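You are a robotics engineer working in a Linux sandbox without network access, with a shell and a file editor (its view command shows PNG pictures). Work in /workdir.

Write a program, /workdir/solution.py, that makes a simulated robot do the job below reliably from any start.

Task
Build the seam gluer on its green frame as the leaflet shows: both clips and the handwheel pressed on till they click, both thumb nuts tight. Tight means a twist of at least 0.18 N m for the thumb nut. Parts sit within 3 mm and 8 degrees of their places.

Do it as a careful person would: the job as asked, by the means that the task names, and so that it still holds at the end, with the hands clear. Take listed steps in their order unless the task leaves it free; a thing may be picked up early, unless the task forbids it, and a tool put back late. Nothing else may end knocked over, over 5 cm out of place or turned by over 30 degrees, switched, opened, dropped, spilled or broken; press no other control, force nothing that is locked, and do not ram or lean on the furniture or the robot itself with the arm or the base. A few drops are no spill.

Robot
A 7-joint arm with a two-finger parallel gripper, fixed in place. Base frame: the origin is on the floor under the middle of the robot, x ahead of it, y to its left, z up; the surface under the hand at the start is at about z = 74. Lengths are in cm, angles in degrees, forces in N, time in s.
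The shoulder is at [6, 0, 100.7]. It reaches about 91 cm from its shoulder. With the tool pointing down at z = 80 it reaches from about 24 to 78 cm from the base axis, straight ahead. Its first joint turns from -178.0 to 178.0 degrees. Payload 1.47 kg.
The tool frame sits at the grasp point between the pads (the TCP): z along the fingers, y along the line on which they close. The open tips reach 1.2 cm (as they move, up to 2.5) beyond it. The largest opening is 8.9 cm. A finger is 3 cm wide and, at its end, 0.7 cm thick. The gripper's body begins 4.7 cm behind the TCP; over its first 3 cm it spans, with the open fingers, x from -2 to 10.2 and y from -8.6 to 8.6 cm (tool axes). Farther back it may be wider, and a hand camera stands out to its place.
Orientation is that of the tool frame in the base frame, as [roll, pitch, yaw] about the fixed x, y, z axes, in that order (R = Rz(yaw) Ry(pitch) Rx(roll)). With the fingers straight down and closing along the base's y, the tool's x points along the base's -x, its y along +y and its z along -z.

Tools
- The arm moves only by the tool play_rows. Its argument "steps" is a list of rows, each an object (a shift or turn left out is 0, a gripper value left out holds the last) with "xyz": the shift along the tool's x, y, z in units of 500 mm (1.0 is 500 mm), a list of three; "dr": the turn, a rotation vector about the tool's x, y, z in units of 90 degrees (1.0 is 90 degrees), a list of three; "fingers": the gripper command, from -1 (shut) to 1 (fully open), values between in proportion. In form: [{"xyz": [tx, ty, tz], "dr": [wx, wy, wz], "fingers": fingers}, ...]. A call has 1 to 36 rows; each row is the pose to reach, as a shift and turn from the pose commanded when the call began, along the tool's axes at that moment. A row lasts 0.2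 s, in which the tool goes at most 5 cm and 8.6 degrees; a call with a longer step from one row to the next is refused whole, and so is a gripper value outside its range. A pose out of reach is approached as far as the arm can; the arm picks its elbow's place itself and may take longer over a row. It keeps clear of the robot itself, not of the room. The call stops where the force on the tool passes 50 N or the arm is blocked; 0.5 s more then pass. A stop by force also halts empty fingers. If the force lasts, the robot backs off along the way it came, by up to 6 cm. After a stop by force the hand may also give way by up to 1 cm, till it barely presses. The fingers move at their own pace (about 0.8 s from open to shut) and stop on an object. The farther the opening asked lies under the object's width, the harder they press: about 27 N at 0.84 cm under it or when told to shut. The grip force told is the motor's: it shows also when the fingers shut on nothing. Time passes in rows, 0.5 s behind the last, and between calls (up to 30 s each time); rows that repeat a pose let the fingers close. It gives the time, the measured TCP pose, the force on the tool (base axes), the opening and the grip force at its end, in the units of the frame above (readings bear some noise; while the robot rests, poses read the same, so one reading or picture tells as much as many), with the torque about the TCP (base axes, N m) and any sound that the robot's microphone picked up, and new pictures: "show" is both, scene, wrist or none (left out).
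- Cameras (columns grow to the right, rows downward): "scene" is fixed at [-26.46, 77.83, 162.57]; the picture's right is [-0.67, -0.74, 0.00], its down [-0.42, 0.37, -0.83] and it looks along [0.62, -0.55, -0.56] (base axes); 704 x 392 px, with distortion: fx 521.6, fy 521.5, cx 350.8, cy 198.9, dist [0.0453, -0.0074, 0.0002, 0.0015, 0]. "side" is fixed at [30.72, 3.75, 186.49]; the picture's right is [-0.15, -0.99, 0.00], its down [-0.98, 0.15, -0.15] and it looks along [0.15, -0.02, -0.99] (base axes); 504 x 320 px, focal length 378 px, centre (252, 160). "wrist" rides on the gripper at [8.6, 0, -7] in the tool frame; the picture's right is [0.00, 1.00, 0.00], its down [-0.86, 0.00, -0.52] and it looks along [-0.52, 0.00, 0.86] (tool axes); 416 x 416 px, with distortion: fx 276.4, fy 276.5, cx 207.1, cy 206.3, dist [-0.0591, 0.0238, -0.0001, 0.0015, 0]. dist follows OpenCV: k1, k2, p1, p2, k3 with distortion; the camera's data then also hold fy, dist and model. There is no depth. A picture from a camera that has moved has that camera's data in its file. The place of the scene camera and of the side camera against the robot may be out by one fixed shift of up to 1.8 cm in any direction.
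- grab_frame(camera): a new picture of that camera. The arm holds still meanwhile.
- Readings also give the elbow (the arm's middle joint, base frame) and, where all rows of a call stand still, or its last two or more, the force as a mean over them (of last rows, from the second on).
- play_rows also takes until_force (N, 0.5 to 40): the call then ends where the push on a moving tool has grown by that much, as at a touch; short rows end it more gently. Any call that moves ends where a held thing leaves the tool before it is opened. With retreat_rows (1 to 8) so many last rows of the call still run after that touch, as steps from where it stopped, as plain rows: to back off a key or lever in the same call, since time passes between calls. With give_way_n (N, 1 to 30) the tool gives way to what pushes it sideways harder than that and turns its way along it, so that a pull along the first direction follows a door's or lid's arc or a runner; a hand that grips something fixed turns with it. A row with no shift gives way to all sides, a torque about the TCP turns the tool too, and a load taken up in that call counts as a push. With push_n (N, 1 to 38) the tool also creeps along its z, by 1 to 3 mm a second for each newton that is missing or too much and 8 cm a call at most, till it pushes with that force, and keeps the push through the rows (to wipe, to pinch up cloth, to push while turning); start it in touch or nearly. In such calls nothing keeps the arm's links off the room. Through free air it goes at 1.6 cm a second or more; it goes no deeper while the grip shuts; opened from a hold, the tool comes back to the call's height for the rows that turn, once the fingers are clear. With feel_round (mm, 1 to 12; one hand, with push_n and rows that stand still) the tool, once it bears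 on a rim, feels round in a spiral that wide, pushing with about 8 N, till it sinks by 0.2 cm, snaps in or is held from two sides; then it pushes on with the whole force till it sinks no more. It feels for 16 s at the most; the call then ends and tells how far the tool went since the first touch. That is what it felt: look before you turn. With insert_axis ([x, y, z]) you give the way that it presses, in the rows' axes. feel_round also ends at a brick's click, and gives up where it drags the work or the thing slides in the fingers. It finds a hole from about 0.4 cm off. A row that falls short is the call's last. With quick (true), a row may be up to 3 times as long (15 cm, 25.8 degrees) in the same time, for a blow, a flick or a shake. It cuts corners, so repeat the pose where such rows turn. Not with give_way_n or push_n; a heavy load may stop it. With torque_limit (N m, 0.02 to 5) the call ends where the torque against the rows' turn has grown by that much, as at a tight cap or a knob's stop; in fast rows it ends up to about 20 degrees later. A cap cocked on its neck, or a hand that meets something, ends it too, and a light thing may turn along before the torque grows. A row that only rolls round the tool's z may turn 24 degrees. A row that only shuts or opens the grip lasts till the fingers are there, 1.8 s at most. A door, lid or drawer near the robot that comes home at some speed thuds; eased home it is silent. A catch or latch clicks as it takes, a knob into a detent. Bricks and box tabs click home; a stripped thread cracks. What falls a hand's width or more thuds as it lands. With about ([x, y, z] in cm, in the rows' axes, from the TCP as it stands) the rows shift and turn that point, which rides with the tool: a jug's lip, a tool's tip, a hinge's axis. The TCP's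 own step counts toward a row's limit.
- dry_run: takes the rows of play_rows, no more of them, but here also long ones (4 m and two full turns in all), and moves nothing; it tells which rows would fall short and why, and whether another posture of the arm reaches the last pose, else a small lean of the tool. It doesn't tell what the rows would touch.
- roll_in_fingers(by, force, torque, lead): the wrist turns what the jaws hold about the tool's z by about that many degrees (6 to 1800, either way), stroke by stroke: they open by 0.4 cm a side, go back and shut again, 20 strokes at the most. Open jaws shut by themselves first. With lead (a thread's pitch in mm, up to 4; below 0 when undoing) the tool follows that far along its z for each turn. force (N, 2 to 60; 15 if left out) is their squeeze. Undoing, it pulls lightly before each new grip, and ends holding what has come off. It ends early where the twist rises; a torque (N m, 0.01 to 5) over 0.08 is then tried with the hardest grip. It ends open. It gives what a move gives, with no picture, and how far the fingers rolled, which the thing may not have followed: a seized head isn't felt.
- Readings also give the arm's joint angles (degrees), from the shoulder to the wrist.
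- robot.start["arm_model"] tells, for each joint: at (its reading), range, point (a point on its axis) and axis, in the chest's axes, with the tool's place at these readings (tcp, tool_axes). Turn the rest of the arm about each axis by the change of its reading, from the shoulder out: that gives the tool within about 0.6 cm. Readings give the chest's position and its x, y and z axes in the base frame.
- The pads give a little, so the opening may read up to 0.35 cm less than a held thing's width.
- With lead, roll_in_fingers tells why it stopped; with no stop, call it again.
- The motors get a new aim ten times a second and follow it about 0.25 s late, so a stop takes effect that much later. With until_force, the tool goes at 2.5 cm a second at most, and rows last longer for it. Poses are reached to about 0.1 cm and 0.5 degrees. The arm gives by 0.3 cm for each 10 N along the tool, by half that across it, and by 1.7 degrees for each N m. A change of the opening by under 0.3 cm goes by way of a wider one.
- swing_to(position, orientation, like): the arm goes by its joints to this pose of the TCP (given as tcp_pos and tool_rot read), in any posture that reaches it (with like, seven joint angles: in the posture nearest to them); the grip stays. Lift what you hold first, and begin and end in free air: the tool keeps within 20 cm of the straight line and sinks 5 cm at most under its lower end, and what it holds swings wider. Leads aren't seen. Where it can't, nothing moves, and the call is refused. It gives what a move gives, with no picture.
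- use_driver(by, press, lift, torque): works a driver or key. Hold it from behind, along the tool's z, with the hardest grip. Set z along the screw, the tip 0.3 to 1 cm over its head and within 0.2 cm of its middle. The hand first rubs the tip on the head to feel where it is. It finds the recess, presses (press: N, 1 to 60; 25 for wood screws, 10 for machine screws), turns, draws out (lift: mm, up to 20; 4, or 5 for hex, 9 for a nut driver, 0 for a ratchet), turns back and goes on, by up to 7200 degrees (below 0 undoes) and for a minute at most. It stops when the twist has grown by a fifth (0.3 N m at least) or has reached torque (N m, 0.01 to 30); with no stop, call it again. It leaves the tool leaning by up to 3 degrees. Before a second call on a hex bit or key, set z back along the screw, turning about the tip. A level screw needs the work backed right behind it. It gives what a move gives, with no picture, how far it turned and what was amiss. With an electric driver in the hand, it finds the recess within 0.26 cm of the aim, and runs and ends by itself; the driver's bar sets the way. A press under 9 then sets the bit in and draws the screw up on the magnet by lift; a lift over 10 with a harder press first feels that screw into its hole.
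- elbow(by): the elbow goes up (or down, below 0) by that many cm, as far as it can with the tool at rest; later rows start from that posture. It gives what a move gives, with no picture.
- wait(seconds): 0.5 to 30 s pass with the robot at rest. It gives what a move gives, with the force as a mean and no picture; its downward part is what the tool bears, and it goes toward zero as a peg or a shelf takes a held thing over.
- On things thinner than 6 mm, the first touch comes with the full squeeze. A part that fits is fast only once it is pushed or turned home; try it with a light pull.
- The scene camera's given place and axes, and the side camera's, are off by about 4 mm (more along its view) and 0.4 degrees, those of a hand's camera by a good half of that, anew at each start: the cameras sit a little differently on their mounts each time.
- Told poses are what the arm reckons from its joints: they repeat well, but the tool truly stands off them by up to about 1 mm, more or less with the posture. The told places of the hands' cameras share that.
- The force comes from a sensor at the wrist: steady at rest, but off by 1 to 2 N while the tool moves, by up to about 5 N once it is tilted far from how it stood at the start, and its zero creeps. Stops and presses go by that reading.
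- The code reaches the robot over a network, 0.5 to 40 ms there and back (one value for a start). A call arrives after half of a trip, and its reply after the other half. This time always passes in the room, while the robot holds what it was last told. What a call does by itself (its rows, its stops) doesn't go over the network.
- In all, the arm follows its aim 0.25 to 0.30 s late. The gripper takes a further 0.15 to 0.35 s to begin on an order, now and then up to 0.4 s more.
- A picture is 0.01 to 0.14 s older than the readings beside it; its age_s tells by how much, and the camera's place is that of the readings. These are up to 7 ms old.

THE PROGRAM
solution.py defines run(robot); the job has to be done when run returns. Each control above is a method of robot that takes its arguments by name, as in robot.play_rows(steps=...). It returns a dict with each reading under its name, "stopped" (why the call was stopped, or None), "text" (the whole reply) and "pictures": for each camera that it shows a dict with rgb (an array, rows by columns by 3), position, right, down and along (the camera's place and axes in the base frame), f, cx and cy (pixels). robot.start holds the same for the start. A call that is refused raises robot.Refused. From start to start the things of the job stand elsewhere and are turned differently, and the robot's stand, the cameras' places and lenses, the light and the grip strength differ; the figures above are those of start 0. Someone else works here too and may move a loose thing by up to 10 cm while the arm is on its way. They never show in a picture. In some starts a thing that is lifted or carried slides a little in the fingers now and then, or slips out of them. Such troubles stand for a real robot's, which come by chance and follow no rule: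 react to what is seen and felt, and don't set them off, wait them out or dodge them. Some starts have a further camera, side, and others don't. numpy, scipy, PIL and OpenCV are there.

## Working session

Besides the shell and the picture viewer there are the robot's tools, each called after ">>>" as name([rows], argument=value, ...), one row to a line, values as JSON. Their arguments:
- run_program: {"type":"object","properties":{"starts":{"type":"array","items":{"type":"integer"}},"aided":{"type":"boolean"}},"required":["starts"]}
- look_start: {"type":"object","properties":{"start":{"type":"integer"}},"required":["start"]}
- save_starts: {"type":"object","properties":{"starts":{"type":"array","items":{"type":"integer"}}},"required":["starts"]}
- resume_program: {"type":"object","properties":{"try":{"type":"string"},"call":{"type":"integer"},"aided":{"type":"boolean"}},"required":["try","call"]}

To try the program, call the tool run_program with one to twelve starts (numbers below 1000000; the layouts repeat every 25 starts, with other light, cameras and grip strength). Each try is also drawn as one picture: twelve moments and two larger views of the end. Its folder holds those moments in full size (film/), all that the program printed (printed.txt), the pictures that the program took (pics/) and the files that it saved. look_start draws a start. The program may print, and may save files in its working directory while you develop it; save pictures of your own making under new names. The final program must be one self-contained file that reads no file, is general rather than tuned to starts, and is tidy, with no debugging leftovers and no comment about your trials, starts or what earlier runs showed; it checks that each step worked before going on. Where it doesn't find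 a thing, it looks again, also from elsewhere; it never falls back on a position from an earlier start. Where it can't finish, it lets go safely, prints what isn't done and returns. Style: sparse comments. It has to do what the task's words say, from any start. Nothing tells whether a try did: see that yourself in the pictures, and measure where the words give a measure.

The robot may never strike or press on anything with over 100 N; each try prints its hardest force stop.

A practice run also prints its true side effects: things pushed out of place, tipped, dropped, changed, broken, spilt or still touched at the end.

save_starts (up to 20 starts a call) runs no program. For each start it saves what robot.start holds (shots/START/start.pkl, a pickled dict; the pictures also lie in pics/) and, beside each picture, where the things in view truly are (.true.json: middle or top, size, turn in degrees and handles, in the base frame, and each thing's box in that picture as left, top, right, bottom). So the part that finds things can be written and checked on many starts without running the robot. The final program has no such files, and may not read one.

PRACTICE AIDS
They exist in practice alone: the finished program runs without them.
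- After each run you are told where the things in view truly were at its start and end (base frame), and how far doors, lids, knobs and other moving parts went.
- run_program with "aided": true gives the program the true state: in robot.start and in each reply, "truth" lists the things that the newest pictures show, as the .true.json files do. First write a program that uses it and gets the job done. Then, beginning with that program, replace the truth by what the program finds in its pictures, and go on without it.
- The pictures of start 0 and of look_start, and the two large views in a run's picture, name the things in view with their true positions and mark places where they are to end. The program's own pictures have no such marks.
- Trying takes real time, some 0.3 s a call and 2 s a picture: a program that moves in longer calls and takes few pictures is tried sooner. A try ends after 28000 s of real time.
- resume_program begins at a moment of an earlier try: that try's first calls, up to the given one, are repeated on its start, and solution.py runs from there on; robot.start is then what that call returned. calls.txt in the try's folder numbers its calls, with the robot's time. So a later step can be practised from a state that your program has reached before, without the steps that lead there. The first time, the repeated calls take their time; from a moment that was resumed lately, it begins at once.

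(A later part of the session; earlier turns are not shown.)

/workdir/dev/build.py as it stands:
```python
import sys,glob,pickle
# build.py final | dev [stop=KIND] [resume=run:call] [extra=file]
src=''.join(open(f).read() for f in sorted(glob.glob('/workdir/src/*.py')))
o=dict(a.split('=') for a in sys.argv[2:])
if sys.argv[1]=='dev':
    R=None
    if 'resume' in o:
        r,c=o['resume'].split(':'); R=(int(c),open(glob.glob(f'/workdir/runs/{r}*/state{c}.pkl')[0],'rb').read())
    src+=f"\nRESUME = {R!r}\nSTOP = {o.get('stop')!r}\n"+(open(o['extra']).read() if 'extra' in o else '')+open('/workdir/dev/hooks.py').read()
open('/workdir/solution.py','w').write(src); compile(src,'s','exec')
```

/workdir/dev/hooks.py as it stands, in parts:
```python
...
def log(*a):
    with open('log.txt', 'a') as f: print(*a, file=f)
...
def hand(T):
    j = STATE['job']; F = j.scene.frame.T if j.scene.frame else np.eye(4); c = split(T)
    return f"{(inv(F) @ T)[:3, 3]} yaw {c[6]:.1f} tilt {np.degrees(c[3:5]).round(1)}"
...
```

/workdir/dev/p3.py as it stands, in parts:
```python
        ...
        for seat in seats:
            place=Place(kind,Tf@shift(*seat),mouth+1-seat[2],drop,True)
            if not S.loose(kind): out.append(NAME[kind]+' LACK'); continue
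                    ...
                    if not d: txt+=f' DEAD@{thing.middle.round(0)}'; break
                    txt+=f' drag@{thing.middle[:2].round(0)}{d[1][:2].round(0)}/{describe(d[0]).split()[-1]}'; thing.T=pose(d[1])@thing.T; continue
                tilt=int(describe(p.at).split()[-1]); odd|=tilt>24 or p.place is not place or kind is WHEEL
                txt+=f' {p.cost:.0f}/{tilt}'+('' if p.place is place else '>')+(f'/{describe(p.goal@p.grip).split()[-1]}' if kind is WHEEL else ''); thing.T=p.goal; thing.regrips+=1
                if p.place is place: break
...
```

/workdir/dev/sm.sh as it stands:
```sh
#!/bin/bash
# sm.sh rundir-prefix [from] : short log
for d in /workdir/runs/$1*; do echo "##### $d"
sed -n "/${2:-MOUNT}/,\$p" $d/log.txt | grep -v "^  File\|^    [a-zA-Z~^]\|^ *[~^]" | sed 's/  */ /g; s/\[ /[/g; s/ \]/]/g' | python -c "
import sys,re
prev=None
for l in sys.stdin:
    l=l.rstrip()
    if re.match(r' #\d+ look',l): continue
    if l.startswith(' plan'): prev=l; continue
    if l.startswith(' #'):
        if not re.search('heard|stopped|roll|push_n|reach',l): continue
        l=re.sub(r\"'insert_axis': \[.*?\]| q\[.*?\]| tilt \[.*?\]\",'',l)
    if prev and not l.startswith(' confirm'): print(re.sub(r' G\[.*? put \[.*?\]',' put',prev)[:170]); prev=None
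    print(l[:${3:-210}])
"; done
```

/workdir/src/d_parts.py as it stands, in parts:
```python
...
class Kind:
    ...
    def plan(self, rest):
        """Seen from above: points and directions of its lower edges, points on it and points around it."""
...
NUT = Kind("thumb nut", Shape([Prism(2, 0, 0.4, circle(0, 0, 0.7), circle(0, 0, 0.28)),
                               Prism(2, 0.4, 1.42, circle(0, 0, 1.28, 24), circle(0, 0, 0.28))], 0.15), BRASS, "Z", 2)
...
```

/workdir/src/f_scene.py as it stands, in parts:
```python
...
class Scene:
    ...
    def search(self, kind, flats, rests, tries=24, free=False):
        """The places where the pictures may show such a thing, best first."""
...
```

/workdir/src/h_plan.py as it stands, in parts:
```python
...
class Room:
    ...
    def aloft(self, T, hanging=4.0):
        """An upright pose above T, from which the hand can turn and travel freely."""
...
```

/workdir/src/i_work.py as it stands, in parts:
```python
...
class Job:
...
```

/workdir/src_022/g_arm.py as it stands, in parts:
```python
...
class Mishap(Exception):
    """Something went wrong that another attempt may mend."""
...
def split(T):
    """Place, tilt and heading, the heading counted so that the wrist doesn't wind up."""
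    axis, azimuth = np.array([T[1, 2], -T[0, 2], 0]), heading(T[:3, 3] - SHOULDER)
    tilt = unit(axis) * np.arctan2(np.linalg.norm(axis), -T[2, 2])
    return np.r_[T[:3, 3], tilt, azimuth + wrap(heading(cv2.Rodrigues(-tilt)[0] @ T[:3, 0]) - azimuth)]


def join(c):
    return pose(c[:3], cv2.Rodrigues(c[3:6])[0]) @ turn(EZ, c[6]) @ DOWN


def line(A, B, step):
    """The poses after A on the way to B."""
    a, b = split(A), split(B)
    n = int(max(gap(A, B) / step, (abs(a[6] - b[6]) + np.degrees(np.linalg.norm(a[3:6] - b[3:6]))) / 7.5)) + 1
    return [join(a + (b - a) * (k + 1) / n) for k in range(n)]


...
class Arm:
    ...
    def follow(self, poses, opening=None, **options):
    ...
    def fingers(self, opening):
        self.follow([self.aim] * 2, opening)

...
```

```bash
cd /workdir/dev; export OMP_NUM_THREADS=1; cat > stress.py <<'E'

# ---- development only: lets go of parts in mid-carry
import time as _t
_SP = dict(rng=None, done=set(), t0=_t.time())
P_DROP = {}
_line_up = Job.line_up
def _stress(self, plan):
    if _SP['rng'] is None: _SP['rng'] = np.random.default_rng(int(abs(self.arm.correction[:3, 3]).sum() * 1e5) + SEED)
    rng, key = _SP['rng'], plan.place.T.tobytes()
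    if _t.time() - _SP['t0'] > LIMIT: raise SystemExit
    if isinstance(plan.place, Seat) and key not in _SP['done']:
        _SP['done'].add(key)
        if rng.random() < P_DROP.get(plan.place.kind, P_ANY):
            room, goal = self.room(), plan.place.lookout @ plan.goal @ self.grip
            poses = [self.arm.aim]
            for g in (room.aloft(self.arm.aim, 5), room.aloft(goal, 5), goal): poses += line(poses[-1], g, 4.0)
            k = int(rng.integers(1, max(len(poses) - 1, 2)))
            log('  INJECT at', hand(poses[k]))
            if k > 1: self.arm.follow(poses[1:k])
            self.arm.follow((poses[k:] + [poses[-1]] * 4)[:4], min(self.arm.width + 1.5, 8.8)); self.arm.fingers(0)
            raise Mishap('injected drop')
    return _line_up(self, plan)
Job.line_up = _stress
E
(cat stress.py; echo 'SEED, LIMIT, P_ANY = 1, 4300, 0.3; P_DROP.update({STEEL: 0.15, ROD: 0.15, RUBBER: 0.15, PAN: 0.2})') > xs.py; python build.py dev extra=xs.py; python p3.py 0 0 2>&1 | tail -3; sed -i 's/Place(kind,Tf@shift(\*seat),mouth+1-seat\[2\],drop,True)/Seat(kind,Tf@shift(*seat),mouth+1-seat[2],drop); J.regrips=0/; s/thing.regrips+=1/J.regrips+=1/; s/{d\[1\]\[:2\].round(0)}/{d[2][:2].round(0)}o{d[1]:.0f}/; s/pose(d\[1\])@thing.T/pose(d[2])@thing.T/' p3.py;  (python p3.py 0 0 1 2 3 4 5 > o1 2>&1 & python p3.py 0 6 7 8 9 10 11 > o2 2>&1; wait); cat o1 o2
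```

```text
  File "/workdir/dev/p3.py", line 12, in <module>
    place=Place(kind,Tf@shift(*seat),mouth+1-seat[2],drop,True)
TypeError: Place.__init__() takes 5 positional arguments but 6 were given
0 [57. -7.] 63s LOW drag@[82. 21.][-13.   0.]o5/33 3/0, BLO drag@[88. 20.][-13.   0.]o0/45 2/6, CLIP LACK, WHE 1/22>/0 4/6/6
1 [57. -2.] 27s WHE 6/21/6, NUT 3/30
2 [57. -2.] 29s TAL 6/38, WHE 6/21/6
3 [57. -2.] 38s BLO 6/30, WHE 6/21/6, GUI 0/0> 1/0
4 [57.  3.] 31s CLI 15/38> 1/0, WHE 5/12/6, GUI 14/45> 1/0
5 [57. -7.] 35s WHE 1/22>/0 4/6/6, PLA 14/45> 2/0
6 [57. -7.] 46s BLO 1/13> 1/0, CLI drag@[ 66. -48.][-12.   4.]o5/40 1/0, WHE 1/22>/0 4/6/6, GUI 15/45> 1/0
7 [62. -7.] 28s TAL 8/30> 0/0, CLI 7/30, WHE 2/33>/0 4/6/6
8 [57. -7.] 31s WHE 1/22>/0 4/6/6, NUT 8/45
9 [57.  3.] 29s ROD LACK, CLI drag@[ 79. -38.][-5.  0.]o6/45 drag@[ 74. -38.][-12.   4.]o0/25 1/0, WHE 5/12/6, NUT 3/30
10 [57.  3.] 32s WHE 5/12/6, PLA drag@[71. 47.][ -2. -13.]o0/25 3/0, NUT 7/30
11 [57. -7.] 36s CLI 14/38> 1/0, WHE 1/22>/0 4/6/6, PLA 11/38> 2/0
```

>>> run_program(starts=[0,1,9,7], aided=true)

```text
start 0: the program ran to its end; ended at 4402 s after 1732 calls; force stops 0; side effects: none; picture: runs/023_start0/film.png
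truly, at the start (base frame, cm): low bronze bearing middle [36.7, 4.9, 74.9], turned -95.0 degrees; low bronze bearing middle [81.6, 21.3, 74.9], turned -66.0 degrees; tall white bearing middle [37.3, -12.2, 75.9], turned -20.0 degrees; tall white bearing middle [68.4, -3.3, 75.9], turned 4.0 degrees; black pressure block middle [46.1, 15.5, 75.0], turned 158.0 degrees; black pressure block middle [87.5, 20.4, 75.0], turned -162.0 degrees; steel paste roller middle [49.4, -31.3, 77.5], turned 0.0 degrees; red rubber roller middle [56.9, -30.2, 77.5], turned 0.0 degrees; brass metering rod middle [63.4, -29.1, 77.4], turned 0.0 degrees; paste pan middle [66.1, 18.9, 75.8], turned -98.0 degrees; feed table middle [53.3, 36.3, 75.7], turned -90.0 degrees; yellow delivery plate middle [68.9, 35.6, 74.4], turned -94.0 degrees; blue side guide middle [43.0, 24.2, 74.6], turned -131.0 degrees; blue side guide middle [53.9, 12.1, 74.6], turned 33.0 degrees; orange clip middle [39.3, -5.9, 74.7], turned 158.0 degrees; thumb nut middle [72.1, 3.0, 74.7], turned 4.0 degrees
truly, at the end (base frame, cm): low bronze bearing middle [57.0, -14.1, 78.9], turned -89.0 degrees; low bronze bearing middle [57.1, 0.7, 78.9], turned -90.0 degrees; tall white bearing middle [57.1, 0.7, 81.7], turned -90.0 degrees; tall white bearing middle [57.0, -14.1, 81.7], turned 90.0 degrees; black pressure block middle [57.0, -14.1, 84.7], turned 90.0 degrees; black pressure block middle [57.0, 0.7, 84.7], turned 90.0 degrees; steel paste roller middle [57.0, -7.8, 79.8], turned 0.0 degrees; red rubber roller middle [57.0, -6.7, 83.6], turned 0.0 degrees; brass metering rod middle [59.9, -5.7, 80.6], turned 0.0 degrees; paste pan middle [57.0, -6.8, 76.8], turned 89.0 degrees; feed table middle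 [53.3, 36.3, 75.7], turned -90.0 degrees; yellow delivery plate middle [68.9, 35.6, 74.4], turned -94.0 degrees; blue side guide middle [43.0, 24.2, 74.6], turned -131.0 degrees; blue side guide middle [53.9, 12.1, 74.6], turned 33.0 degrees; orange clip middle [57.0, 0.7, 86.5], turned -90.0 degrees; thumb nut middle [72.1, 3.0, 74.7], turned 4.0 degrees
injected drop; trying again
injected drop; trying again
the grip on the orange clip failed; trying again
the grip on the orange clip failed; trying again
the orange clip isn't where it was; trying again
injected drop; trying again
there is no way to take the handwheel; trying again
the handwheel isn't where it was; trying again
the handwheel isn't where it was; trying again
the handwheel isn't where it was; trying again
the handwheel isn't where it was; trying again
the handwheel isn't where it was; trying again
the handwheel isn't where it was; trying again
the handwheel isn't where it was; trying again
the handwheel isn't where it was; trying again
the handwheel isn't where it was; trying again
the handwheel isn't where it was; trying again
the handwheel isn't where it was; trying again
the handwheel isn't where it was; trying again
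the handwheel isn't where it was; trying again
Stopped: the handwheel couldn't be seated. Not done: handwheel, yellow delivery plate, feed table, blue side guide, blue side guide, thumb nut, thumb nut

start 1: the program ran to its end; ended at 2199 s after 1211 calls; force stops 0; side effects: none; picture: runs/023_start1/film.png
truly, at the start (base frame, cm): low bronze bearing middle [57.8, 28.9, 74.9], turned 51.0 degrees; low bronze bearing middle [38.7, 3.7, 74.9], turned -112.0 degrees; tall white bearing middle [68.9, 1.0, 75.9], turned 125.0 degrees; tall white bearing middle [52.0, 26.0, 75.9], turned 50.0 degrees; black pressure block middle [44.7, 13.6, 75.0], turned 113.0 degrees; black pressure block middle [66.2, 16.5, 75.0], turned 71.0 degrees; steel paste roller middle [49.4, -26.3, 77.5], turned 0.0 degrees; red rubber roller middle [56.9, -25.2, 77.5], turned 0.0 degrees; brass metering rod middle [63.4, -24.1, 77.4], turned 0.0 degrees; paste pan middle [69.0, 28.3, 75.8], turned -19.0 degrees; feed table middle [53.3, 41.3, 75.7], turned -90.0 degrees; yellow delivery plate middle [64.0, 41.1, 75.8], turned -97.0 degrees; blue side guide middle [54.0, 15.6, 74.6], turned -113.0 degrees; blue side guide middle [32.5, 23.4, 74.6], turned 99.0 degrees; orange clip middle [55.0, -39.9, 74.7], turned 100.0 degrees; thumb nut middle [78.2, -38.9, 74.7], turned 143.0 degrees
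truly, at the end (base frame, cm): low bronze bearing middle [56.9, 5.7, 78.9], turned -90.0 degrees; low bronze bearing middle [56.9, -9.2, 78.9], turned -90.0 degrees; tall white bearing middle [57.0, -9.1, 81.7], turned 90.0 degrees; tall white bearing middle [57.0, 5.7, 81.7], turned 90.0 degrees; black pressure block middle [57.0, -9.1, 84.7], turned 90.0 degrees; black pressure block middle [57.0, 5.7, 84.7], turned 90.0 degrees; steel paste roller middle [56.9, -2.7, 79.8], turned 0.0 degrees; red rubber roller middle [57.0, -1.8, 83.6], turned 0.0 degrees; brass metering rod middle [59.8, -0.7, 80.6], turned 0.0 degrees; paste pan middle [57.0, -1.8, 76.8], turned -90.0 degrees; feed table middle [53.3, 41.3, 75.7], turned -90.0 degrees; yellow delivery plate middle [64.0, 41.1, 75.8], turned -97.0 degrees; blue side guide middle [54.0, 15.6, 74.6], turned -113.0 degrees; blue side guide middle [32.5, 23.4, 74.6], turned 99.0 degrees; orange clip middle [56.8, 4.1, 85.8], turned 96.0 degrees; thumb nut middle [78.2, -38.9, 74.7], turned 143.0 degrees
injected drop; trying again
injected drop; trying again
injected drop; trying again
the grip on the red rubber roller failed; trying again
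injected drop; trying again
injected drop; trying again
no orange clip is in sight; trying again
no orange clip is in sight; trying again
no orange clip is in sight; trying again
no orange clip is in sight; trying again
no orange clip is in sight; trying again
no orange clip is in sight; trying again
no orange clip is in sight; trying again
no orange clip is in sight; trying again
no orange clip is in sight; trying again
no orange clip is in sight; trying again
no orange clip is in sight; trying again
no orange clip is in sight; trying again
no orange clip is in sight; trying again
no orange clip is in sight; trying again
no orange clip is in sight; trying again
Stopped: the orange clip couldn't be seated. Not done: orange clip, handwheel, yellow delivery plate, feed table, blue side guide, blue side guide, thumb nut, thumb nut

start 9: the program ran to its end; ended at 2369 s after 810 calls; force stops 0; side effects: none; picture: runs/023_start9/film.png
truly, at the start (base frame, cm): low bronze bearing middle [29.6, 25.4, 74.9], turned 57.0 degrees; low bronze bearing middle [69.2, 22.9, 74.9], turned 80.0 degrees; tall white bearing middle [36.5, 10.5, 75.9], turned -146.0 degrees; tall white bearing middle [41.9, 38.8, 75.9], turned -39.0 degrees; black pressure block middle [34.2, 39.7, 75.0], turned -177.0 degrees; black pressure block middle [77.7, 35.6, 75.0], turned -58.0 degrees; steel paste roller middle [49.4, -21.3, 77.5], turned 0.0 degrees; red rubber roller middle [56.9, -20.2, 77.5], turned 0.0 degrees; brass metering rod middle [63.4, -19.1, 77.4], turned 0.0 degrees; paste pan middle [71.1, 6.4, 75.8], turned 129.0 degrees; feed table middle [49.4, 40.1, 75.2], turned -81.0 degrees; yellow delivery plate middle [64.3, 36.0, 74.4], turned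 -90.0 degrees; blue side guide middle [50.4, 19.0, 74.6], turned -89.0 degrees; blue side guide middle [42.5, 24.3, 74.6], turned -117.0 degrees; orange clip middle [73.0, -17.9, 74.7], turned 36.0 degrees; thumb nut middle [82.6, -24.7, 74.7], turned 134.0 degrees
truly, at the end (base frame, cm): low bronze bearing middle [57.1, 10.7, 78.9], turned 90.0 degrees; low bronze bearing middle [57.0, -4.1, 78.9], turned 90.0 degrees; tall white bearing middle [57.1, -4.1, 81.7], turned -90.0 degrees; tall white bearing middle [57.1, 10.7, 81.7], turned -90.0 degrees; black pressure block middle [57.1, 10.7, 84.7], turned -90.0 degrees; black pressure block middle [57.1, -4.1, 84.7], turned -90.0 degrees; steel paste roller middle [57.1, 2.3, 79.8], turned 0.0 degrees; red rubber roller middle [57.0, 3.3, 83.6], turned 0.0 degrees; brass metering rod middle [59.8, 4.4, 80.6], turned 0.0 degrees; paste pan middle [57.1, 3.4, 76.8], turned 90.0 degrees; feed table middle [51.5, 3.4, 81.7], turned -90.0 degrees; yellow delivery plate middle [63.2, 3.3, 81.4], turned -90.0 degrees; blue side guide middle [51.5, -1.1, 82.6], turned -90.0 degrees; blue side guide middle [51.5, 7.7, 82.6], turned -89.0 degrees; orange clip middle [57.0, -4.1, 86.5], turned 90.0 degrees; thumb nut middle [50.1, 7.7, 83.9], turned 161.0 degrees
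injected drop; trying again
injected drop; trying again
injected drop; trying again
injected drop; trying again
injected drop; trying again
injected drop; trying again

start 7: the program ran to its end; ended at 1993 s after 437 calls; force stops 0; side effects: none; picture: runs/023_start7/film.png
truly, at the start (base frame, cm): low bronze bearing middle [54.4, 8.1, 74.9], turned 145.0 degrees; low bronze bearing middle [41.1, 35.1, 74.9], turned 168.0 degrees; tall white bearing middle [71.0, 20.6, 75.9], turned -15.0 degrees; tall white bearing middle [83.3, 31.9, 75.9], turned 47.0 degrees; black pressure block middle [37.3, -5.4, 75.0], turned -101.0 degrees; black pressure block middle [65.4, 10.8, 75.0], turned 134.0 degrees; steel paste roller middle [54.4, -31.3, 77.5], turned 0.0 degrees; red rubber roller middle [61.9, -30.2, 77.5], turned 0.0 degrees; brass metering rod middle [68.4, -29.1, 77.4], turned 0.0 degrees; paste pan middle [73.6, 8.0, 75.8], turned -91.0 degrees; feed table middle [56.2, 29.2, 75.1], turned -70.0 degrees; yellow delivery plate middle [69.4, 34.5, 75.8], turned -92.0 degrees; blue side guide middle [36.6, 22.8, 74.6], turned 55.0 degrees; blue side guide middle [83.8, 17.2, 74.6], turned 103.0 degrees; orange clip middle [65.7, -40.6, 74.7], turned 115.0 degrees; thumb nut middle [43.1, -9.0, 74.7], turned 123.0 degrees
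truly, at the end (base frame, cm): low bronze bearing middle [61.9, -14.1, 78.9], turned 89.0 degrees; low bronze bearing middle [61.9, 0.7, 78.9], turned 90.0 degrees; tall white bearing middle [71.0, 20.6, 75.9], turned -15.0 degrees; tall white bearing middle [83.3, 31.9, 75.9], turned 47.0 degrees; black pressure block middle [37.3, -5.4, 75.0], turned -101.0 degrees; black pressure block middle [65.4, 10.8, 75.0], turned 134.0 degrees; steel paste roller middle [61.9, -7.8, 79.8], turned 0.0 degrees; red rubber roller middle [61.9, -30.2, 77.5], turned 0.0 degrees; brass metering rod middle [66.1, -4.1, 76.0], turned 148.0 degrees; paste pan middle [61.9, -6.7, 76.8], turned 89.0 degrees; feed table middle [56.2, 29.2, 75.1], turned -70.0 degrees; yellow delivery plate middle [69.4, 34.5, 75.8], turned -92.0 degrees; blue side guide middle [36.6, 22.8, 74.6], turned 55.0 degrees; blue side guide middle [83.8, 17.2, 74.6], turned 103.0 degrees; orange clip middle [65.7, -40.6, 74.7], turned 115.0 degrees; thumb nut middle [43.1, -9.0, 74.7], turned 123.0 degrees
injected drop; trying again
injected drop; trying again
there is no way to take the brass metering rod; trying again
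there is no way to take the brass metering rod; trying again
there is no way to take the brass metering rod; trying again
there is no way to take the brass metering rod; trying again
there is no way to take the brass metering rod; trying again
there is no way to take the brass metering rod; trying again
there is no way to take the brass metering rod; trying again
there is no way to take the brass metering rod; trying again
there is no way to take the brass metering rod; trying again
there is no way to take the brass metering rod; trying again
there is no way to take the brass metering rod; trying again
there is no way to take the brass metering rod; trying again
there is no way to take the brass metering rod; trying again
there is no way to take the brass metering rod; trying again
there is no way to take the brass metering rod; trying again
Stopped: the brass metering rod couldn't be seated. Not done: brass metering rod, tall white bearing, tall white bearing, red rubber roller, black pressure block, black pressure block, orange clip, orange clip, handwheel, yellow delivery plate, feed table, blue side guide, blue side guide, thumb nut, thumb nut
```

```bash
cd /workdir; cat > dev/st.sh <<'E'
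#!/bin/bash
# st.sh run [from] [n] : only mounts with trouble
bash /workdir/dev/sm.sh $1 "${2:-MOUNT}" ${4:-175} | grep -v "aim ->\|inspect ok\|roll 0\|row [0-9]*: '$" | python -c "
import sys,re
B=re.split(r'(?m)^(?===)',sys.stdin.read())
for b in B:
    if re.search('MISHAP|DRAG|STAGE|ASTRAY|LOOK|OFF(?! NUT)|END',b):
        b=re.sub(r' \| firm .*? \| loose',' loose',b); b=re.sub(r'pick \[.*?\] ','',b); b=re.sub(r'(stray .*?;).*',r'\1',b)
        print('\n'.join(b.strip().split('\n')[:${3:-40}]))
"
E
bash dev/st.sh 023_start9 MOUNT 22; tail -1 runs/023_start9/log.txt
```

```text
== MOUNT PAN (0, 0, 1.0) after call 33 real 242 robot 56
 confirm 0.67 moved [0.06 0.03 -0.05] 0.9 T-E [-0.1 -0.01 -0.08]
 plan PAN at [71.2 6.41 75.88] cost 0.8 yaw -51.1 tilt [-10.1 -8.1] w5.80 put yaw -90.0 tilt [-13. -0.] drop 0.0 direct
 INJECT at [7. 1.67 20.5] yaw -70.6 tilt [0. -0.]
 MISHAP injected drop
 LOOK FOR PAN
 stray [14.38 4.8 3.62] r[135.6 118.1 0.3] 0.74 T-E [-0.06 -0.01 -0.1];
 stray [14.34 4.79 3.61] r[135.9 118. 0.1] 0.69 T-E [-0.02 -0.01 -0.09];
 confirm 0.72 moved [0.16 -0.05 -0.01] 0.2 T-E [-0.17 0.04 -0.08]
 plan PAN at [71.57 8.06 75.88] cost 38.9 yaw -8.2 tilt [0. 0.] w5.80 put yaw 0.0 tilt [0. -0.] drop 0.0 STAGE
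 held 0.56 slid [-0.03 -0. 0.] 0.1 loose 0.62 [-0.29 -0.04 0.37] 1.6 T-E [-0.13 0.02 -0.05]
 LOOK FOR PAN
 stray [-23.59 -26.38 3.64] r[127.4 -127.1 0.6] 0.75 T-E [0.01 -0.02 -0.12];
 stray [-23.61 -26.39 3.64] r[126.9 -126.8 0.8] 0.66 T-E [0.04 0. -0.12];
 confirm 0.84 moved [-0.01 -0.05 -0.04] 0.7 T-E [0.04 0.05 -0.08]
 plan PAN at [33.46 -23.15 75.88] cost 31.9 yaw -180.0 tilt [-0. 45.] w5.80 put yaw 60.0 tilt [-39. 22.5] drop 0.0 STAGE
 held 0.69 slid [-0.42 0.17 0.41] 0.2 loose 0.69 [-0.34 0.13 0.27] 0.9 T-E [0.19 0.51 -0.03]
 held 0.72 slid [-0. 0. 0.01] 0.1 loose 0.78 [0.05 -0.09 -0.45] 3.0 T-E [0.13 0.54 -0.03]
 LOOK FOR PAN
 stray [-20.82 -22.86 5.72] r[28.9 111.1 111.5] 0.54 T-E [-0.12 0.07 -0.1];
 stray [-20.93 -22.77 5.86] r[29.6 110.9 110.4] 0.46 T-E [-0.03 -0.01 -0.23];
 stray [-23.43 -21.62 2.94] r[-48.6 80.8 48.1] 0.40 T-E [2.51 -1.18 2.7];
== MOUNT TALL (0, -7.42, 5.83) after call 310 real 1720 robot 988
 confirm 0.70 moved [0.05 -0.06 -0.02] 179.9 T-E [-0.11 -0.02 -0.08]
 plan TALL at [36.61 10.52 75.98] cost 0.0 yaw -55.8 tilt [-0. -0.] w1.92 put yaw 0.0 tilt [-0. -0.] drop 0.0 direct
 INJECT at [-7.65 -1.91 20.5] yaw -21.1 tilt [0. -0.]
 #320 t950 play 4 -> [0.06 -7.36 20.5] yaw -0.2 F[0.1 0.2 0.1] w3.36 heard: thud
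 MISHAP injected drop
 LOOK FOR TALL
 stray [-7.7 -1.95 0.93] r[-0. 0.1 -30.3] 0.75 T-E [0.02 -0.07 -0.01];
 stray [-7.7 -1.95 0.91] r[0.5 0.6 -30.7] 0.76 T-E [0.01 -0.04 0.01];
 confirm 0.69 moved [-0. -0. -0.05] 0.4 T-E [0.01 -0.04 0.07]
 plan TALL at [49.39 1.34 76.83] cost 4.4 yaw -30.4 tilt [-2.6 -4.6] w1.92 put yaw 0.0 tilt [-0. -6.] drop 0.0 direct
 held 0.65 slid [0.05 -0.02 -0.16] 1.6 loose 0.79 [0.05 -0.02 -0.16] 1.5 T-E [-0.05 -0.02 -0.05]
== MOUNT TALL (0, 7.42, 5.83) after call 350 real 1898 robot 1118
 confirm 0.91 moved [-0.07 -0.04 -0.05] 0.4 T-E [0.01 -0.04 -0.08]
 plan TALL at [41.89 38.84 75.98] cost 0.0 yaw 51.4 tilt [0. 0.] w1.92 put yaw 0.0 tilt [-0. -0.] drop 0.0 direct
 INJECT at [-11.37 28.52 20.5] yaw 38.5 tilt [0. -0.]
 #359 t1056 play 4 -> [-5.63 17.98 20.49] yaw 19.3 F[-0.2 0. -0.1] w3.46 heard: thud
 MISHAP injected drop
 LOOK FOR TALL
 stray [-14.25 39.92 0.] r[0.1 -0. -25.2] 0.45 T-E [-0.02 -0.13 -0.08];
 stray [-14.17 39.79 0.01] r[0.2 0.2 -24.7] 0.71 T-E [-0.1 0.01 -0.09];
 confirm 0.72 moved [0.08 -0.01 -0.01] 1.7 T-E [-0.18 0.02 -0.08]
 plan TALL at [42.98 43.08 75.98] cost 0.0 yaw -26.3 tilt [-0. 0.] w1.92 put yaw 0.0 tilt [-0. -0.] drop 0.0 direct
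 held 0.73 slid [-0.08 0.01 -0.] 0.3 loose 0.76 [-0.06 0.01 -0.08] 0.6 T-E [-0.1 -0.02 -0.12]
== MOUNT RUBBER (0, 0, 9.6) after call 389 real 2058 robot 1245
 confirm 0.72 moved [0.02 0.09 -0.04] 0.6 T-E [-0.13 0.01 -0.14]
 plan RUBBER at [57.03 -20.21 77.64] cost 0.0 yaw -89.9 tilt [-0.8 -0.] w3.22 put yaw -90.0 tilt [-0. -0.] drop 0.0 direct
 INJECT at [-0.03 -23.5 17.62] yaw -89.9 tilt [-0.3 0.]
 #399 t1155 play 4 -> [0.06 -15.71 20.56] yaw -89.8 F[0. -0.2 0.2] w4.69 heard: thud
 MISHAP injected drop
 LOOK FOR RUBBER
 stray [-0.47 -23.2 3.58] r[-2.1 0. -3.1] 0.66 T-E [-0.01 -0.02 0.14];
 stray [-0.5 -23.26 3.58] r[-2.4 0. -3.3] 0.63 T-E [0.02 0.05 0.14];
 confirm 0.67 moved [-0.06 -0.28 0.36] 0.8 T-E [0.08 0.33 -0.22]
 plan RUBBER at [56.52 -20.23 78.02] cost 0.0 yaw -93.4 tilt [-3.2 0.1] w3.22 put yaw -90.0 tilt [-0. -0.] drop 0.0 direct
 held 0.40 slid [-0.3 -0.03 0.32] 0.3 loose 0.61 [-0.3 -0.03 0.32] 0.3 T-E [-0.06 -0.01 -0.12]
 held 0.61 slid [-0. 0. 0.] 0.0 loose 0.62 [-0.02 0. 0.01] 0.3 T-E [-0.07 0.03 -0.14]
== MOUNT BLOCK (0, 7.42, 9.67) after call 446 real 2222 robot 1391
 confirm 0.75 moved [0.07 -0.01 -0.] 179.9 T-E [-0.05 -0.08 -0.12]
 plan BLOCK at [34.25 39.78 75.12] cost 0.6 yaw 92.8 tilt [-0. 0.] w1.92 put yaw 0.0 tilt [-0. -0.] drop 0.0 direct
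 INJECT at [-22.84 36.48 13.95] yaw 92.7 tilt [0. 0.]
 #454 t1260 play 4 -> [-21.22 34.21 20.56] yaw 85.7 F[-0.1 -0.4 0.5] w3.39 heard: thud
 MISHAP injected drop
 LOOK FOR BLOCK
 stray [-26.63 32.94 0.99] r[63.5 76.9 76.] 0.75 T-E [-0.06 -0.03 -0.07];
 stray [-26.61 32.92 0.97] r[64.5 76.5 76.2] 0.75 T-E [-0.09 -0. -0.04];
 confirm 0.81 moved [-0.19 0.08 -0.] 0.3 T-E [0.1 -0.08 -0.04]
 plan BLOCK at [31.3 36.48 75.04] cost 12.9 yaw 9.9 tilt [-6.5 37.4] w3.20 put yaw 30.0 tilt [26. -45.] drop 0.0 STAGE
 held 0.72 slid [0.01 -0.02 0.01] 0.4 loose 0.74 [0.1 -0.04 -0.07] 0.3 T-E [-0.06 0.02 0.15]
 LOOK FOR BLOCK
 stray [-21.26 -23.39 0.] r[0. 0. -59.2] 0.68 T-E [-0.02 -0.02 -0.12];
 stray [-21.21 -23.44 0.] r[0.1 0.1 -59.4] 0.74 T-E [-0.07 0.03 -0.12];
 confirm 0.69 moved [0.04 0. -0.] 0.2 T-E [-0.12 0.03 -0.12]
 plan BLOCK at [35.92 -20.13 75.12] cost 0.6 yaw -59.6 tilt [-0. 0.] w1.92 put yaw 0.0 tilt [-0. -0.] drop 0.0 direct
 held 0.58 slid [0.01 0. 0.] 0.2 loose 0.59 [-0.1 0.01 0.14] 0.6 T-E [-0.04 -0.01 -0.08]
== MOUNT CLIP (0, 7.42, 11.83) after call 528 real 2510 robot 1609
 confirm 0.81 moved [0.11 0. -0.15] 0.1
 plan CLIP at [79.38 -37.6 74.78] NONE
 DRAG CLIP
 LOOK FOR CLIP
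 stray [18.3 -42.72 0.06] r[-1.9 0. -65.4] 0.76 ;
 stray [18.19 -42.74 0.08] r[-0.1 -0.1 -65.7] 0.76 ;
 confirm 0.82 moved [-0.08 0.03 -0.08] 0.1
 plan CLIP at [75.2 -39.39 74.78] cost 5.6 yaw 114.4 tilt [-20. -9.1] w1.80 put yaw 0.0 tilt [-0. 22.] drop 0.0 direct
 held 0.82 slid [-0.05 -0.02 0.02] 0.1 loose 0.78 [-0.21 -0.03 0.15] 0.6
 #563 t1510 play 9 {'until_force': 25} -> [1.57 7.34 14.86] yaw 0.1 F[-6.5 -2.2 10.6] w1.78 heard: snap
== MOUNT PLATE (6.2, 0, 7.0) after call 583 real 2663 robot 1734
 confirm 0.86 moved [-0.12 -0.08 -0.1] 0.4 T-E [0. 0.02 -0.08]
 plan PLATE at [64.3 35.98 74.48] cost 1.6 yaw 89.5 tilt [-0. -0.] w3.80 put yaw 90.0 tilt [-0. -0.] drop 0.0 direct
 INJECT at [6.14 0.04 20.5] yaw 90.2 tilt [0. -0.]
 #593 t1574 play 4 -> [6.12 0.02 12.04] yaw 90.1 F[-0.2 -0.4 0.1] w5.32 heard: thud
 MISHAP injected drop
 LOOK FOR PLATE
 stray [3.9 0.07 6.92] r[-2.2 -0.6 6.1] 0.23 T-E [0.13 0. 0.7];
 stray [4.1 0.04 7.58] r[-1.2 -15. 5.7] 0.68 T-E [0.03 0.04 0.05];
 stray [4.07 0.16 7.22] r[-2.1 -2.3 5.9] 0.45 T-E [-0.02 -0.08 0.4];
 stray [3.94 2.42 8.03] r[0.8 -7.4 4.9] 0.36 T-E [0.14 -2.32 -0.41];
 stray [4.13 0.16 7.55] r[-0.8 -3.1 5.6] 0.64 T-E [-0.08 -0.08 0.07];
 stray [4.17 0.12 7.64] r[-0.9 -14.9 6.] 0.75 T-E [-0.04 -0.04 -0.01];
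 stray [4.06 0.18 7.42] r[-4.8 -3.1 5.6] 0.57 T-E [-0.01 -0.12 0.2];
 confirm 0.85 moved [0.09 -0.01 0.52] 14.0 T-E [-0.11 -0.07 -0.12]
 plan PLATE at [61.21 3.47 82.22] NONE
 DRAG PLATE
 LOOK FOR PLATE
 stray [4.7 0.97 7.57] r[-6.6 8.6 17.2] 0.80 T-E [0.08 0.06 0.06];
 stray [4.81 0.94 7.68] r[-6.5 8.8 17.3] 0.77 T-E [-0.04 0.1 -0.05];
 confirm 0.92 moved [0. 0.08 -0.03] 0.2 T-E [-0.04 0.02 -0.02]
 plan PLATE at [61.94 4.38 82.12] cost 5.8 yaw -73.6 tilt [4.8 11.5] w3.80 put yaw -90.0 tilt [13. -0.] drop 0.0 direct
== MOUNT NUT (-6.92, 4.4, 10.05) after call 782 real 3500 robot 2403
 confirm 0.79 moved [-0.13 0.01 -0.] 0.7 T-E [0.04 0.03 -0.09]
 plan NUT at [82.56 -24.73 74.79] cost 2.6 yaw -0.0 tilt [0. -30.] w2.57 put yaw 60.0 tilt [26. -15.] drop 0.0 direct
 held 0.56 slid [-0.02 -0.01 -0.01] 0.0 loose 0.64 [-0.28 -0.03 0.06] 10.5 T-E [-0.03 -0.08 -0.04]
 #795 t2184 play 5 {'push_n': 10, 'feel_round': 4, } -> [-7.31 3.91 12.8] yaw 60.3 F[13.8 -3.8 4.6] w2.52 the tool went since the first touch: [-0.14, -0.04, -0.05]
 OFF NUT [-0.05 -0.01 -0.94]
END real 3872s robot 2773 cpu 863
END real 3872s robot 2773 cpu 863
```

```bash
cd /workdir; bash dev/st.sh 023_start0 "MOUNT BLOCK" 34 165 | cut -c1-165 | head -95; tail -1 runs/023_start0/log.txt
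```

```text
== MOUNT BLOCK (0, 7.42, 9.67) after call 274 real 1331 robot 880
 confirm 0.79 moved [-0.02 -0.01 -0.01] 179.9 T-E [-0.09 -0.04 0.01]
 plan BLOCK at [87.59 20.44 74.99] NONE
 DRAG BLOCK
 LOOK FOR BLOCK
 stray [30.31 27.01 1.04] r[74.3 -60.7 -60.5] 0.65 T-E [-0.06 -0.03 0.01];
 stray [30.3 27.07 1.06] r[74.5 -60.4 -60.3] 0.60 T-E [-0.05 -0.08 -0.01];
 confirm 0.71 moved [0.06 -0.02 -0.1] 0.2 T-E [-0.12 -0.06 0.09]
 plan BLOCK at [86.32 20.16 74.91] NONE
 DRAG BLOCK
 LOOK FOR BLOCK
 stray [17.65 27.07 0.99] r[74.9 -59.8 -59.7] 0.73 T-E [-0.02 -0.06 0.06];
 stray [17.66 27.07 1.01] r[74.9 -59.9 -59.5] 0.75 T-E [-0.02 -0.06 0.04];
 confirm 0.55 moved [0.01 -0.02 -0.05] 0.2 T-E [-0.02 -0.05 0.09]
 plan BLOCK at [73.62 20.15 74.91] cost 16.6 yaw 12.8 tilt [6.7 -29.2] w3.20 put yaw -60.0 tilt [32.9 19.] drop 0.0 STAGE
 held 0.57 slid [-0.07 0.01 0.06] 0.0 loose 0.60 [-0.09 0.02 0.04] 0.4 T-E [0.06 -0.22 0.04]
 LOOK FOR BLOCK
 stray [5.67 26.8 0.15] r[0.5 0.4 29.8] 0.70 T-E [-0.05 -0.11 -0.14];
 stray [5.68 26.76 0.07] r[0.2 -0.6 30.1] 0.70 T-E [-0.05 -0.07 -0.06];
 confirm 0.63 moved [-0.09 -0.03 -0.07] 0.6 T-E [0.03 -0.04 0.01]
 plan BLOCK at [62.57 20.04 74.99] cost 0.6 yaw 29.9 tilt [-0. -0.] w1.92 put yaw 0.0 tilt [-0. -0.] drop 0.0 direct
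 held 0.59 slid [-0.01 -0.01 0.] 0.0 loose 0.59 [-0.07 -0.01 0.06] 0.7 T-E [0.06 0.01 0.12]
== MOUNT CLIP (0, -7.42, 11.83) after call 371 real 1818 robot 1200
 confirm 0.80 moved [-0.02 0.01 -0.1] 0.2
 plan CLIP at [55.9 -20.25 74.65] cost 5.5 yaw -99.8 tilt [-0. -0.] w4.80 put yaw -90.0 tilt [-0. -0.] drop 0.0 direct
 MISHAP the grip on the orange clip failed
 confirm 0.88 moved [-0.03 -0.05 -0.02] 0.3 T-E [0. 0.04 0.05]
 plan CLIP at [39.3 -5.94 74.65] cost 0.7 yaw 68.4 tilt [-0. 0.] w1.80 put yaw 0.0 tilt [-0. -0.] drop 0.0 direct
 MISHAP the grip on the orange clip failed
 confirm 0.83 moved [0.02 -0.03 0.] 0.1
 plan CLIP at [55.92 -20.27 74.65] cost 7.1 yaw -99.9 tilt [5.9 -1.] w4.80 put yaw -90.0 tilt [6. -0.] drop 0.0 direct
 held 0.73 slid [-0.03 0. 0.] 0.1 loose 0.73 [-0.04 0. -0.02] 0.8
 #400 t1058 play 9 {'until_force': 25} -> [0.01 -6.25 15.17] yaw -90.0 F[-2.7 2.4 10.3] w4.80 heard: snap
== MOUNT CLIP (0, 7.42, 11.83) after call 404 real 1924 robot 1290
 confirm LOST
 plan CLIP at [39.3 -5.94 74.65] cost 0.7 yaw 68.4 tilt [-0. 0.] w1.80 put yaw 0.0 tilt [-0. -0.] drop 0.0 direct
 MISHAP the orange clip isn't where it was
 LOOK FOR CLIP
 stray [-25.11 -4.51 0.05] r[1.2 -0. 84.] 0.84 T-E [0.02 -0.1 0.];
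 stray [-25.1 -4.55 0.09] r[0.4 0.5 84.4] 0.83 T-E [0.01 -0.07 -0.04];
 confirm 0.79 moved [0.05 0.04 -0.09] 0.6 T-E [-0.03 -0.12 0.05]
 plan CLIP at [31.93 -11.18 74.65] cost 0.8 yaw -95.7 tilt [-0. -0.] w1.80 put yaw 0.0 tilt [-0. -0.] drop 0.0 direct
 held 0.67 slid [0.01 0. -0.] 0.2 loose 0.68 [0.01 0. 0.] 0.4 T-E [0.09 -0.03 0.11]
 #433 t1122 play 9 {'until_force': 25} -> [-0.04 7.37 14.79] yaw 0.5 F[-5.7 -0.8 11.3] w1.80 heard: snap
== MOUNT WHEEL (0, -9.9, 5.8) after call 437 real 2010 robot 1369
 confirm 0.66 moved [0.02 0.01 -0.01] 0.3
 plan WHEEL at [71.23 -41.3 76.49] cost 1.2 yaw -0.2 tilt [-0.1 -22.] w2.02 put yaw -90.0 tilt [0. 0.] drop 0.0 STAGE
 held 0.46 slid [-0.45 -0.09 0.35] 29.5 loose 0.68 [-0.45 -0.09 0.35] 29.5
 held 0.67 slid [-0. -0. 0.] 0.1 loose 0.67 [-0.01 -0. 0.01] 0.8
 confirm 0.54 moved [0.12 -0.39 0.02] 7.5
 plan WHEEL at [35.23 -24.81 76.05] cost 4.0 yaw -180.1 tilt [-0. -6.] w4.20 put yaw -90.0 tilt [6. -0.] drop 0.0 direct
 INJECT at [-13.73 -17.31 20.5] yaw -145.5 tilt [0. -0.]
 #463 t1197 play 4 -> [-8.59 -16.8 20.5] yaw -124.8 F[-0.4 -0.3 0.6] w5.64 heard: thud
 #464 t1198 play 2 -> [-8.59 -16.81 20.51] yaw -124.9 F[-0.4 -0.5 0.6] w0.00 heard: thud
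 MISHAP injected drop
 LOOK FOR WHEEL
 stray [-5.14 -3.13 7.84] r[1.8 -1.8 -104.8] 0.35 ;
 stray [-5.22 23.82 8.64] r[-0. 25.1 -174.8] 0.35 ;
 stray [-4.29 24.42 8.65] r[-0. 27.6 -173.] 0.38 ;
 stray [1.81 61.46 2.67] r[5.5 0. 0.4] 0.25 ;
 stray [0.23 7.97 2.1] r[0. 0.2 179.7] 0.33 ;
 stray [-3.23 -6.78 3.9] r[2.7 2.7 87.] 0.44 ;
 stray [-4.25 24.47 6.69] r[82.5 1.5 -1.5] 0.35 ;
 stray [21.18 48.54 6.16] r[83.9 -1.4 1.4] 0.37 ;
 stray [21.49 46.51 5.66] r[-0. 1.2 -178.7] 0.40 ;
 stray [-21.35 -3.87 10.54] r[0. 9.1 179.6] 0.32 ;
 confirm 0.44 moved [0.99 1.48 0.4] 9.1
 plan WHEEL at [54.85 -11.98 78.24] NONE
 DRAG WHEEL
 MISHAP there is no way to take the handwheel
 LOOK FOR WHEEL
 stray [-2.76 22.04 9.11] r[-0. 3.6 -179.] 0.39 ;
 stray [0.71 47.07 5.83] r[91.6 -0.6 0.5] 0.59 ;
 confirm LOST
 plan WHEEL at [57.68 40.4 79.67] cost 11.8 yaw 119.4 tilt [-37.5 -23.] w4.20 put yaw 30.0 tilt [22.5 -39.] drop 0.2 STAGE
 MISHAP the handwheel isn't where it was
 LOOK FOR WHEEL
 stray [5.3 62.11 2.52] r[6.6 6.6 90.1] 0.35 ;
END real 7261s robot 4563 cpu 2463
```

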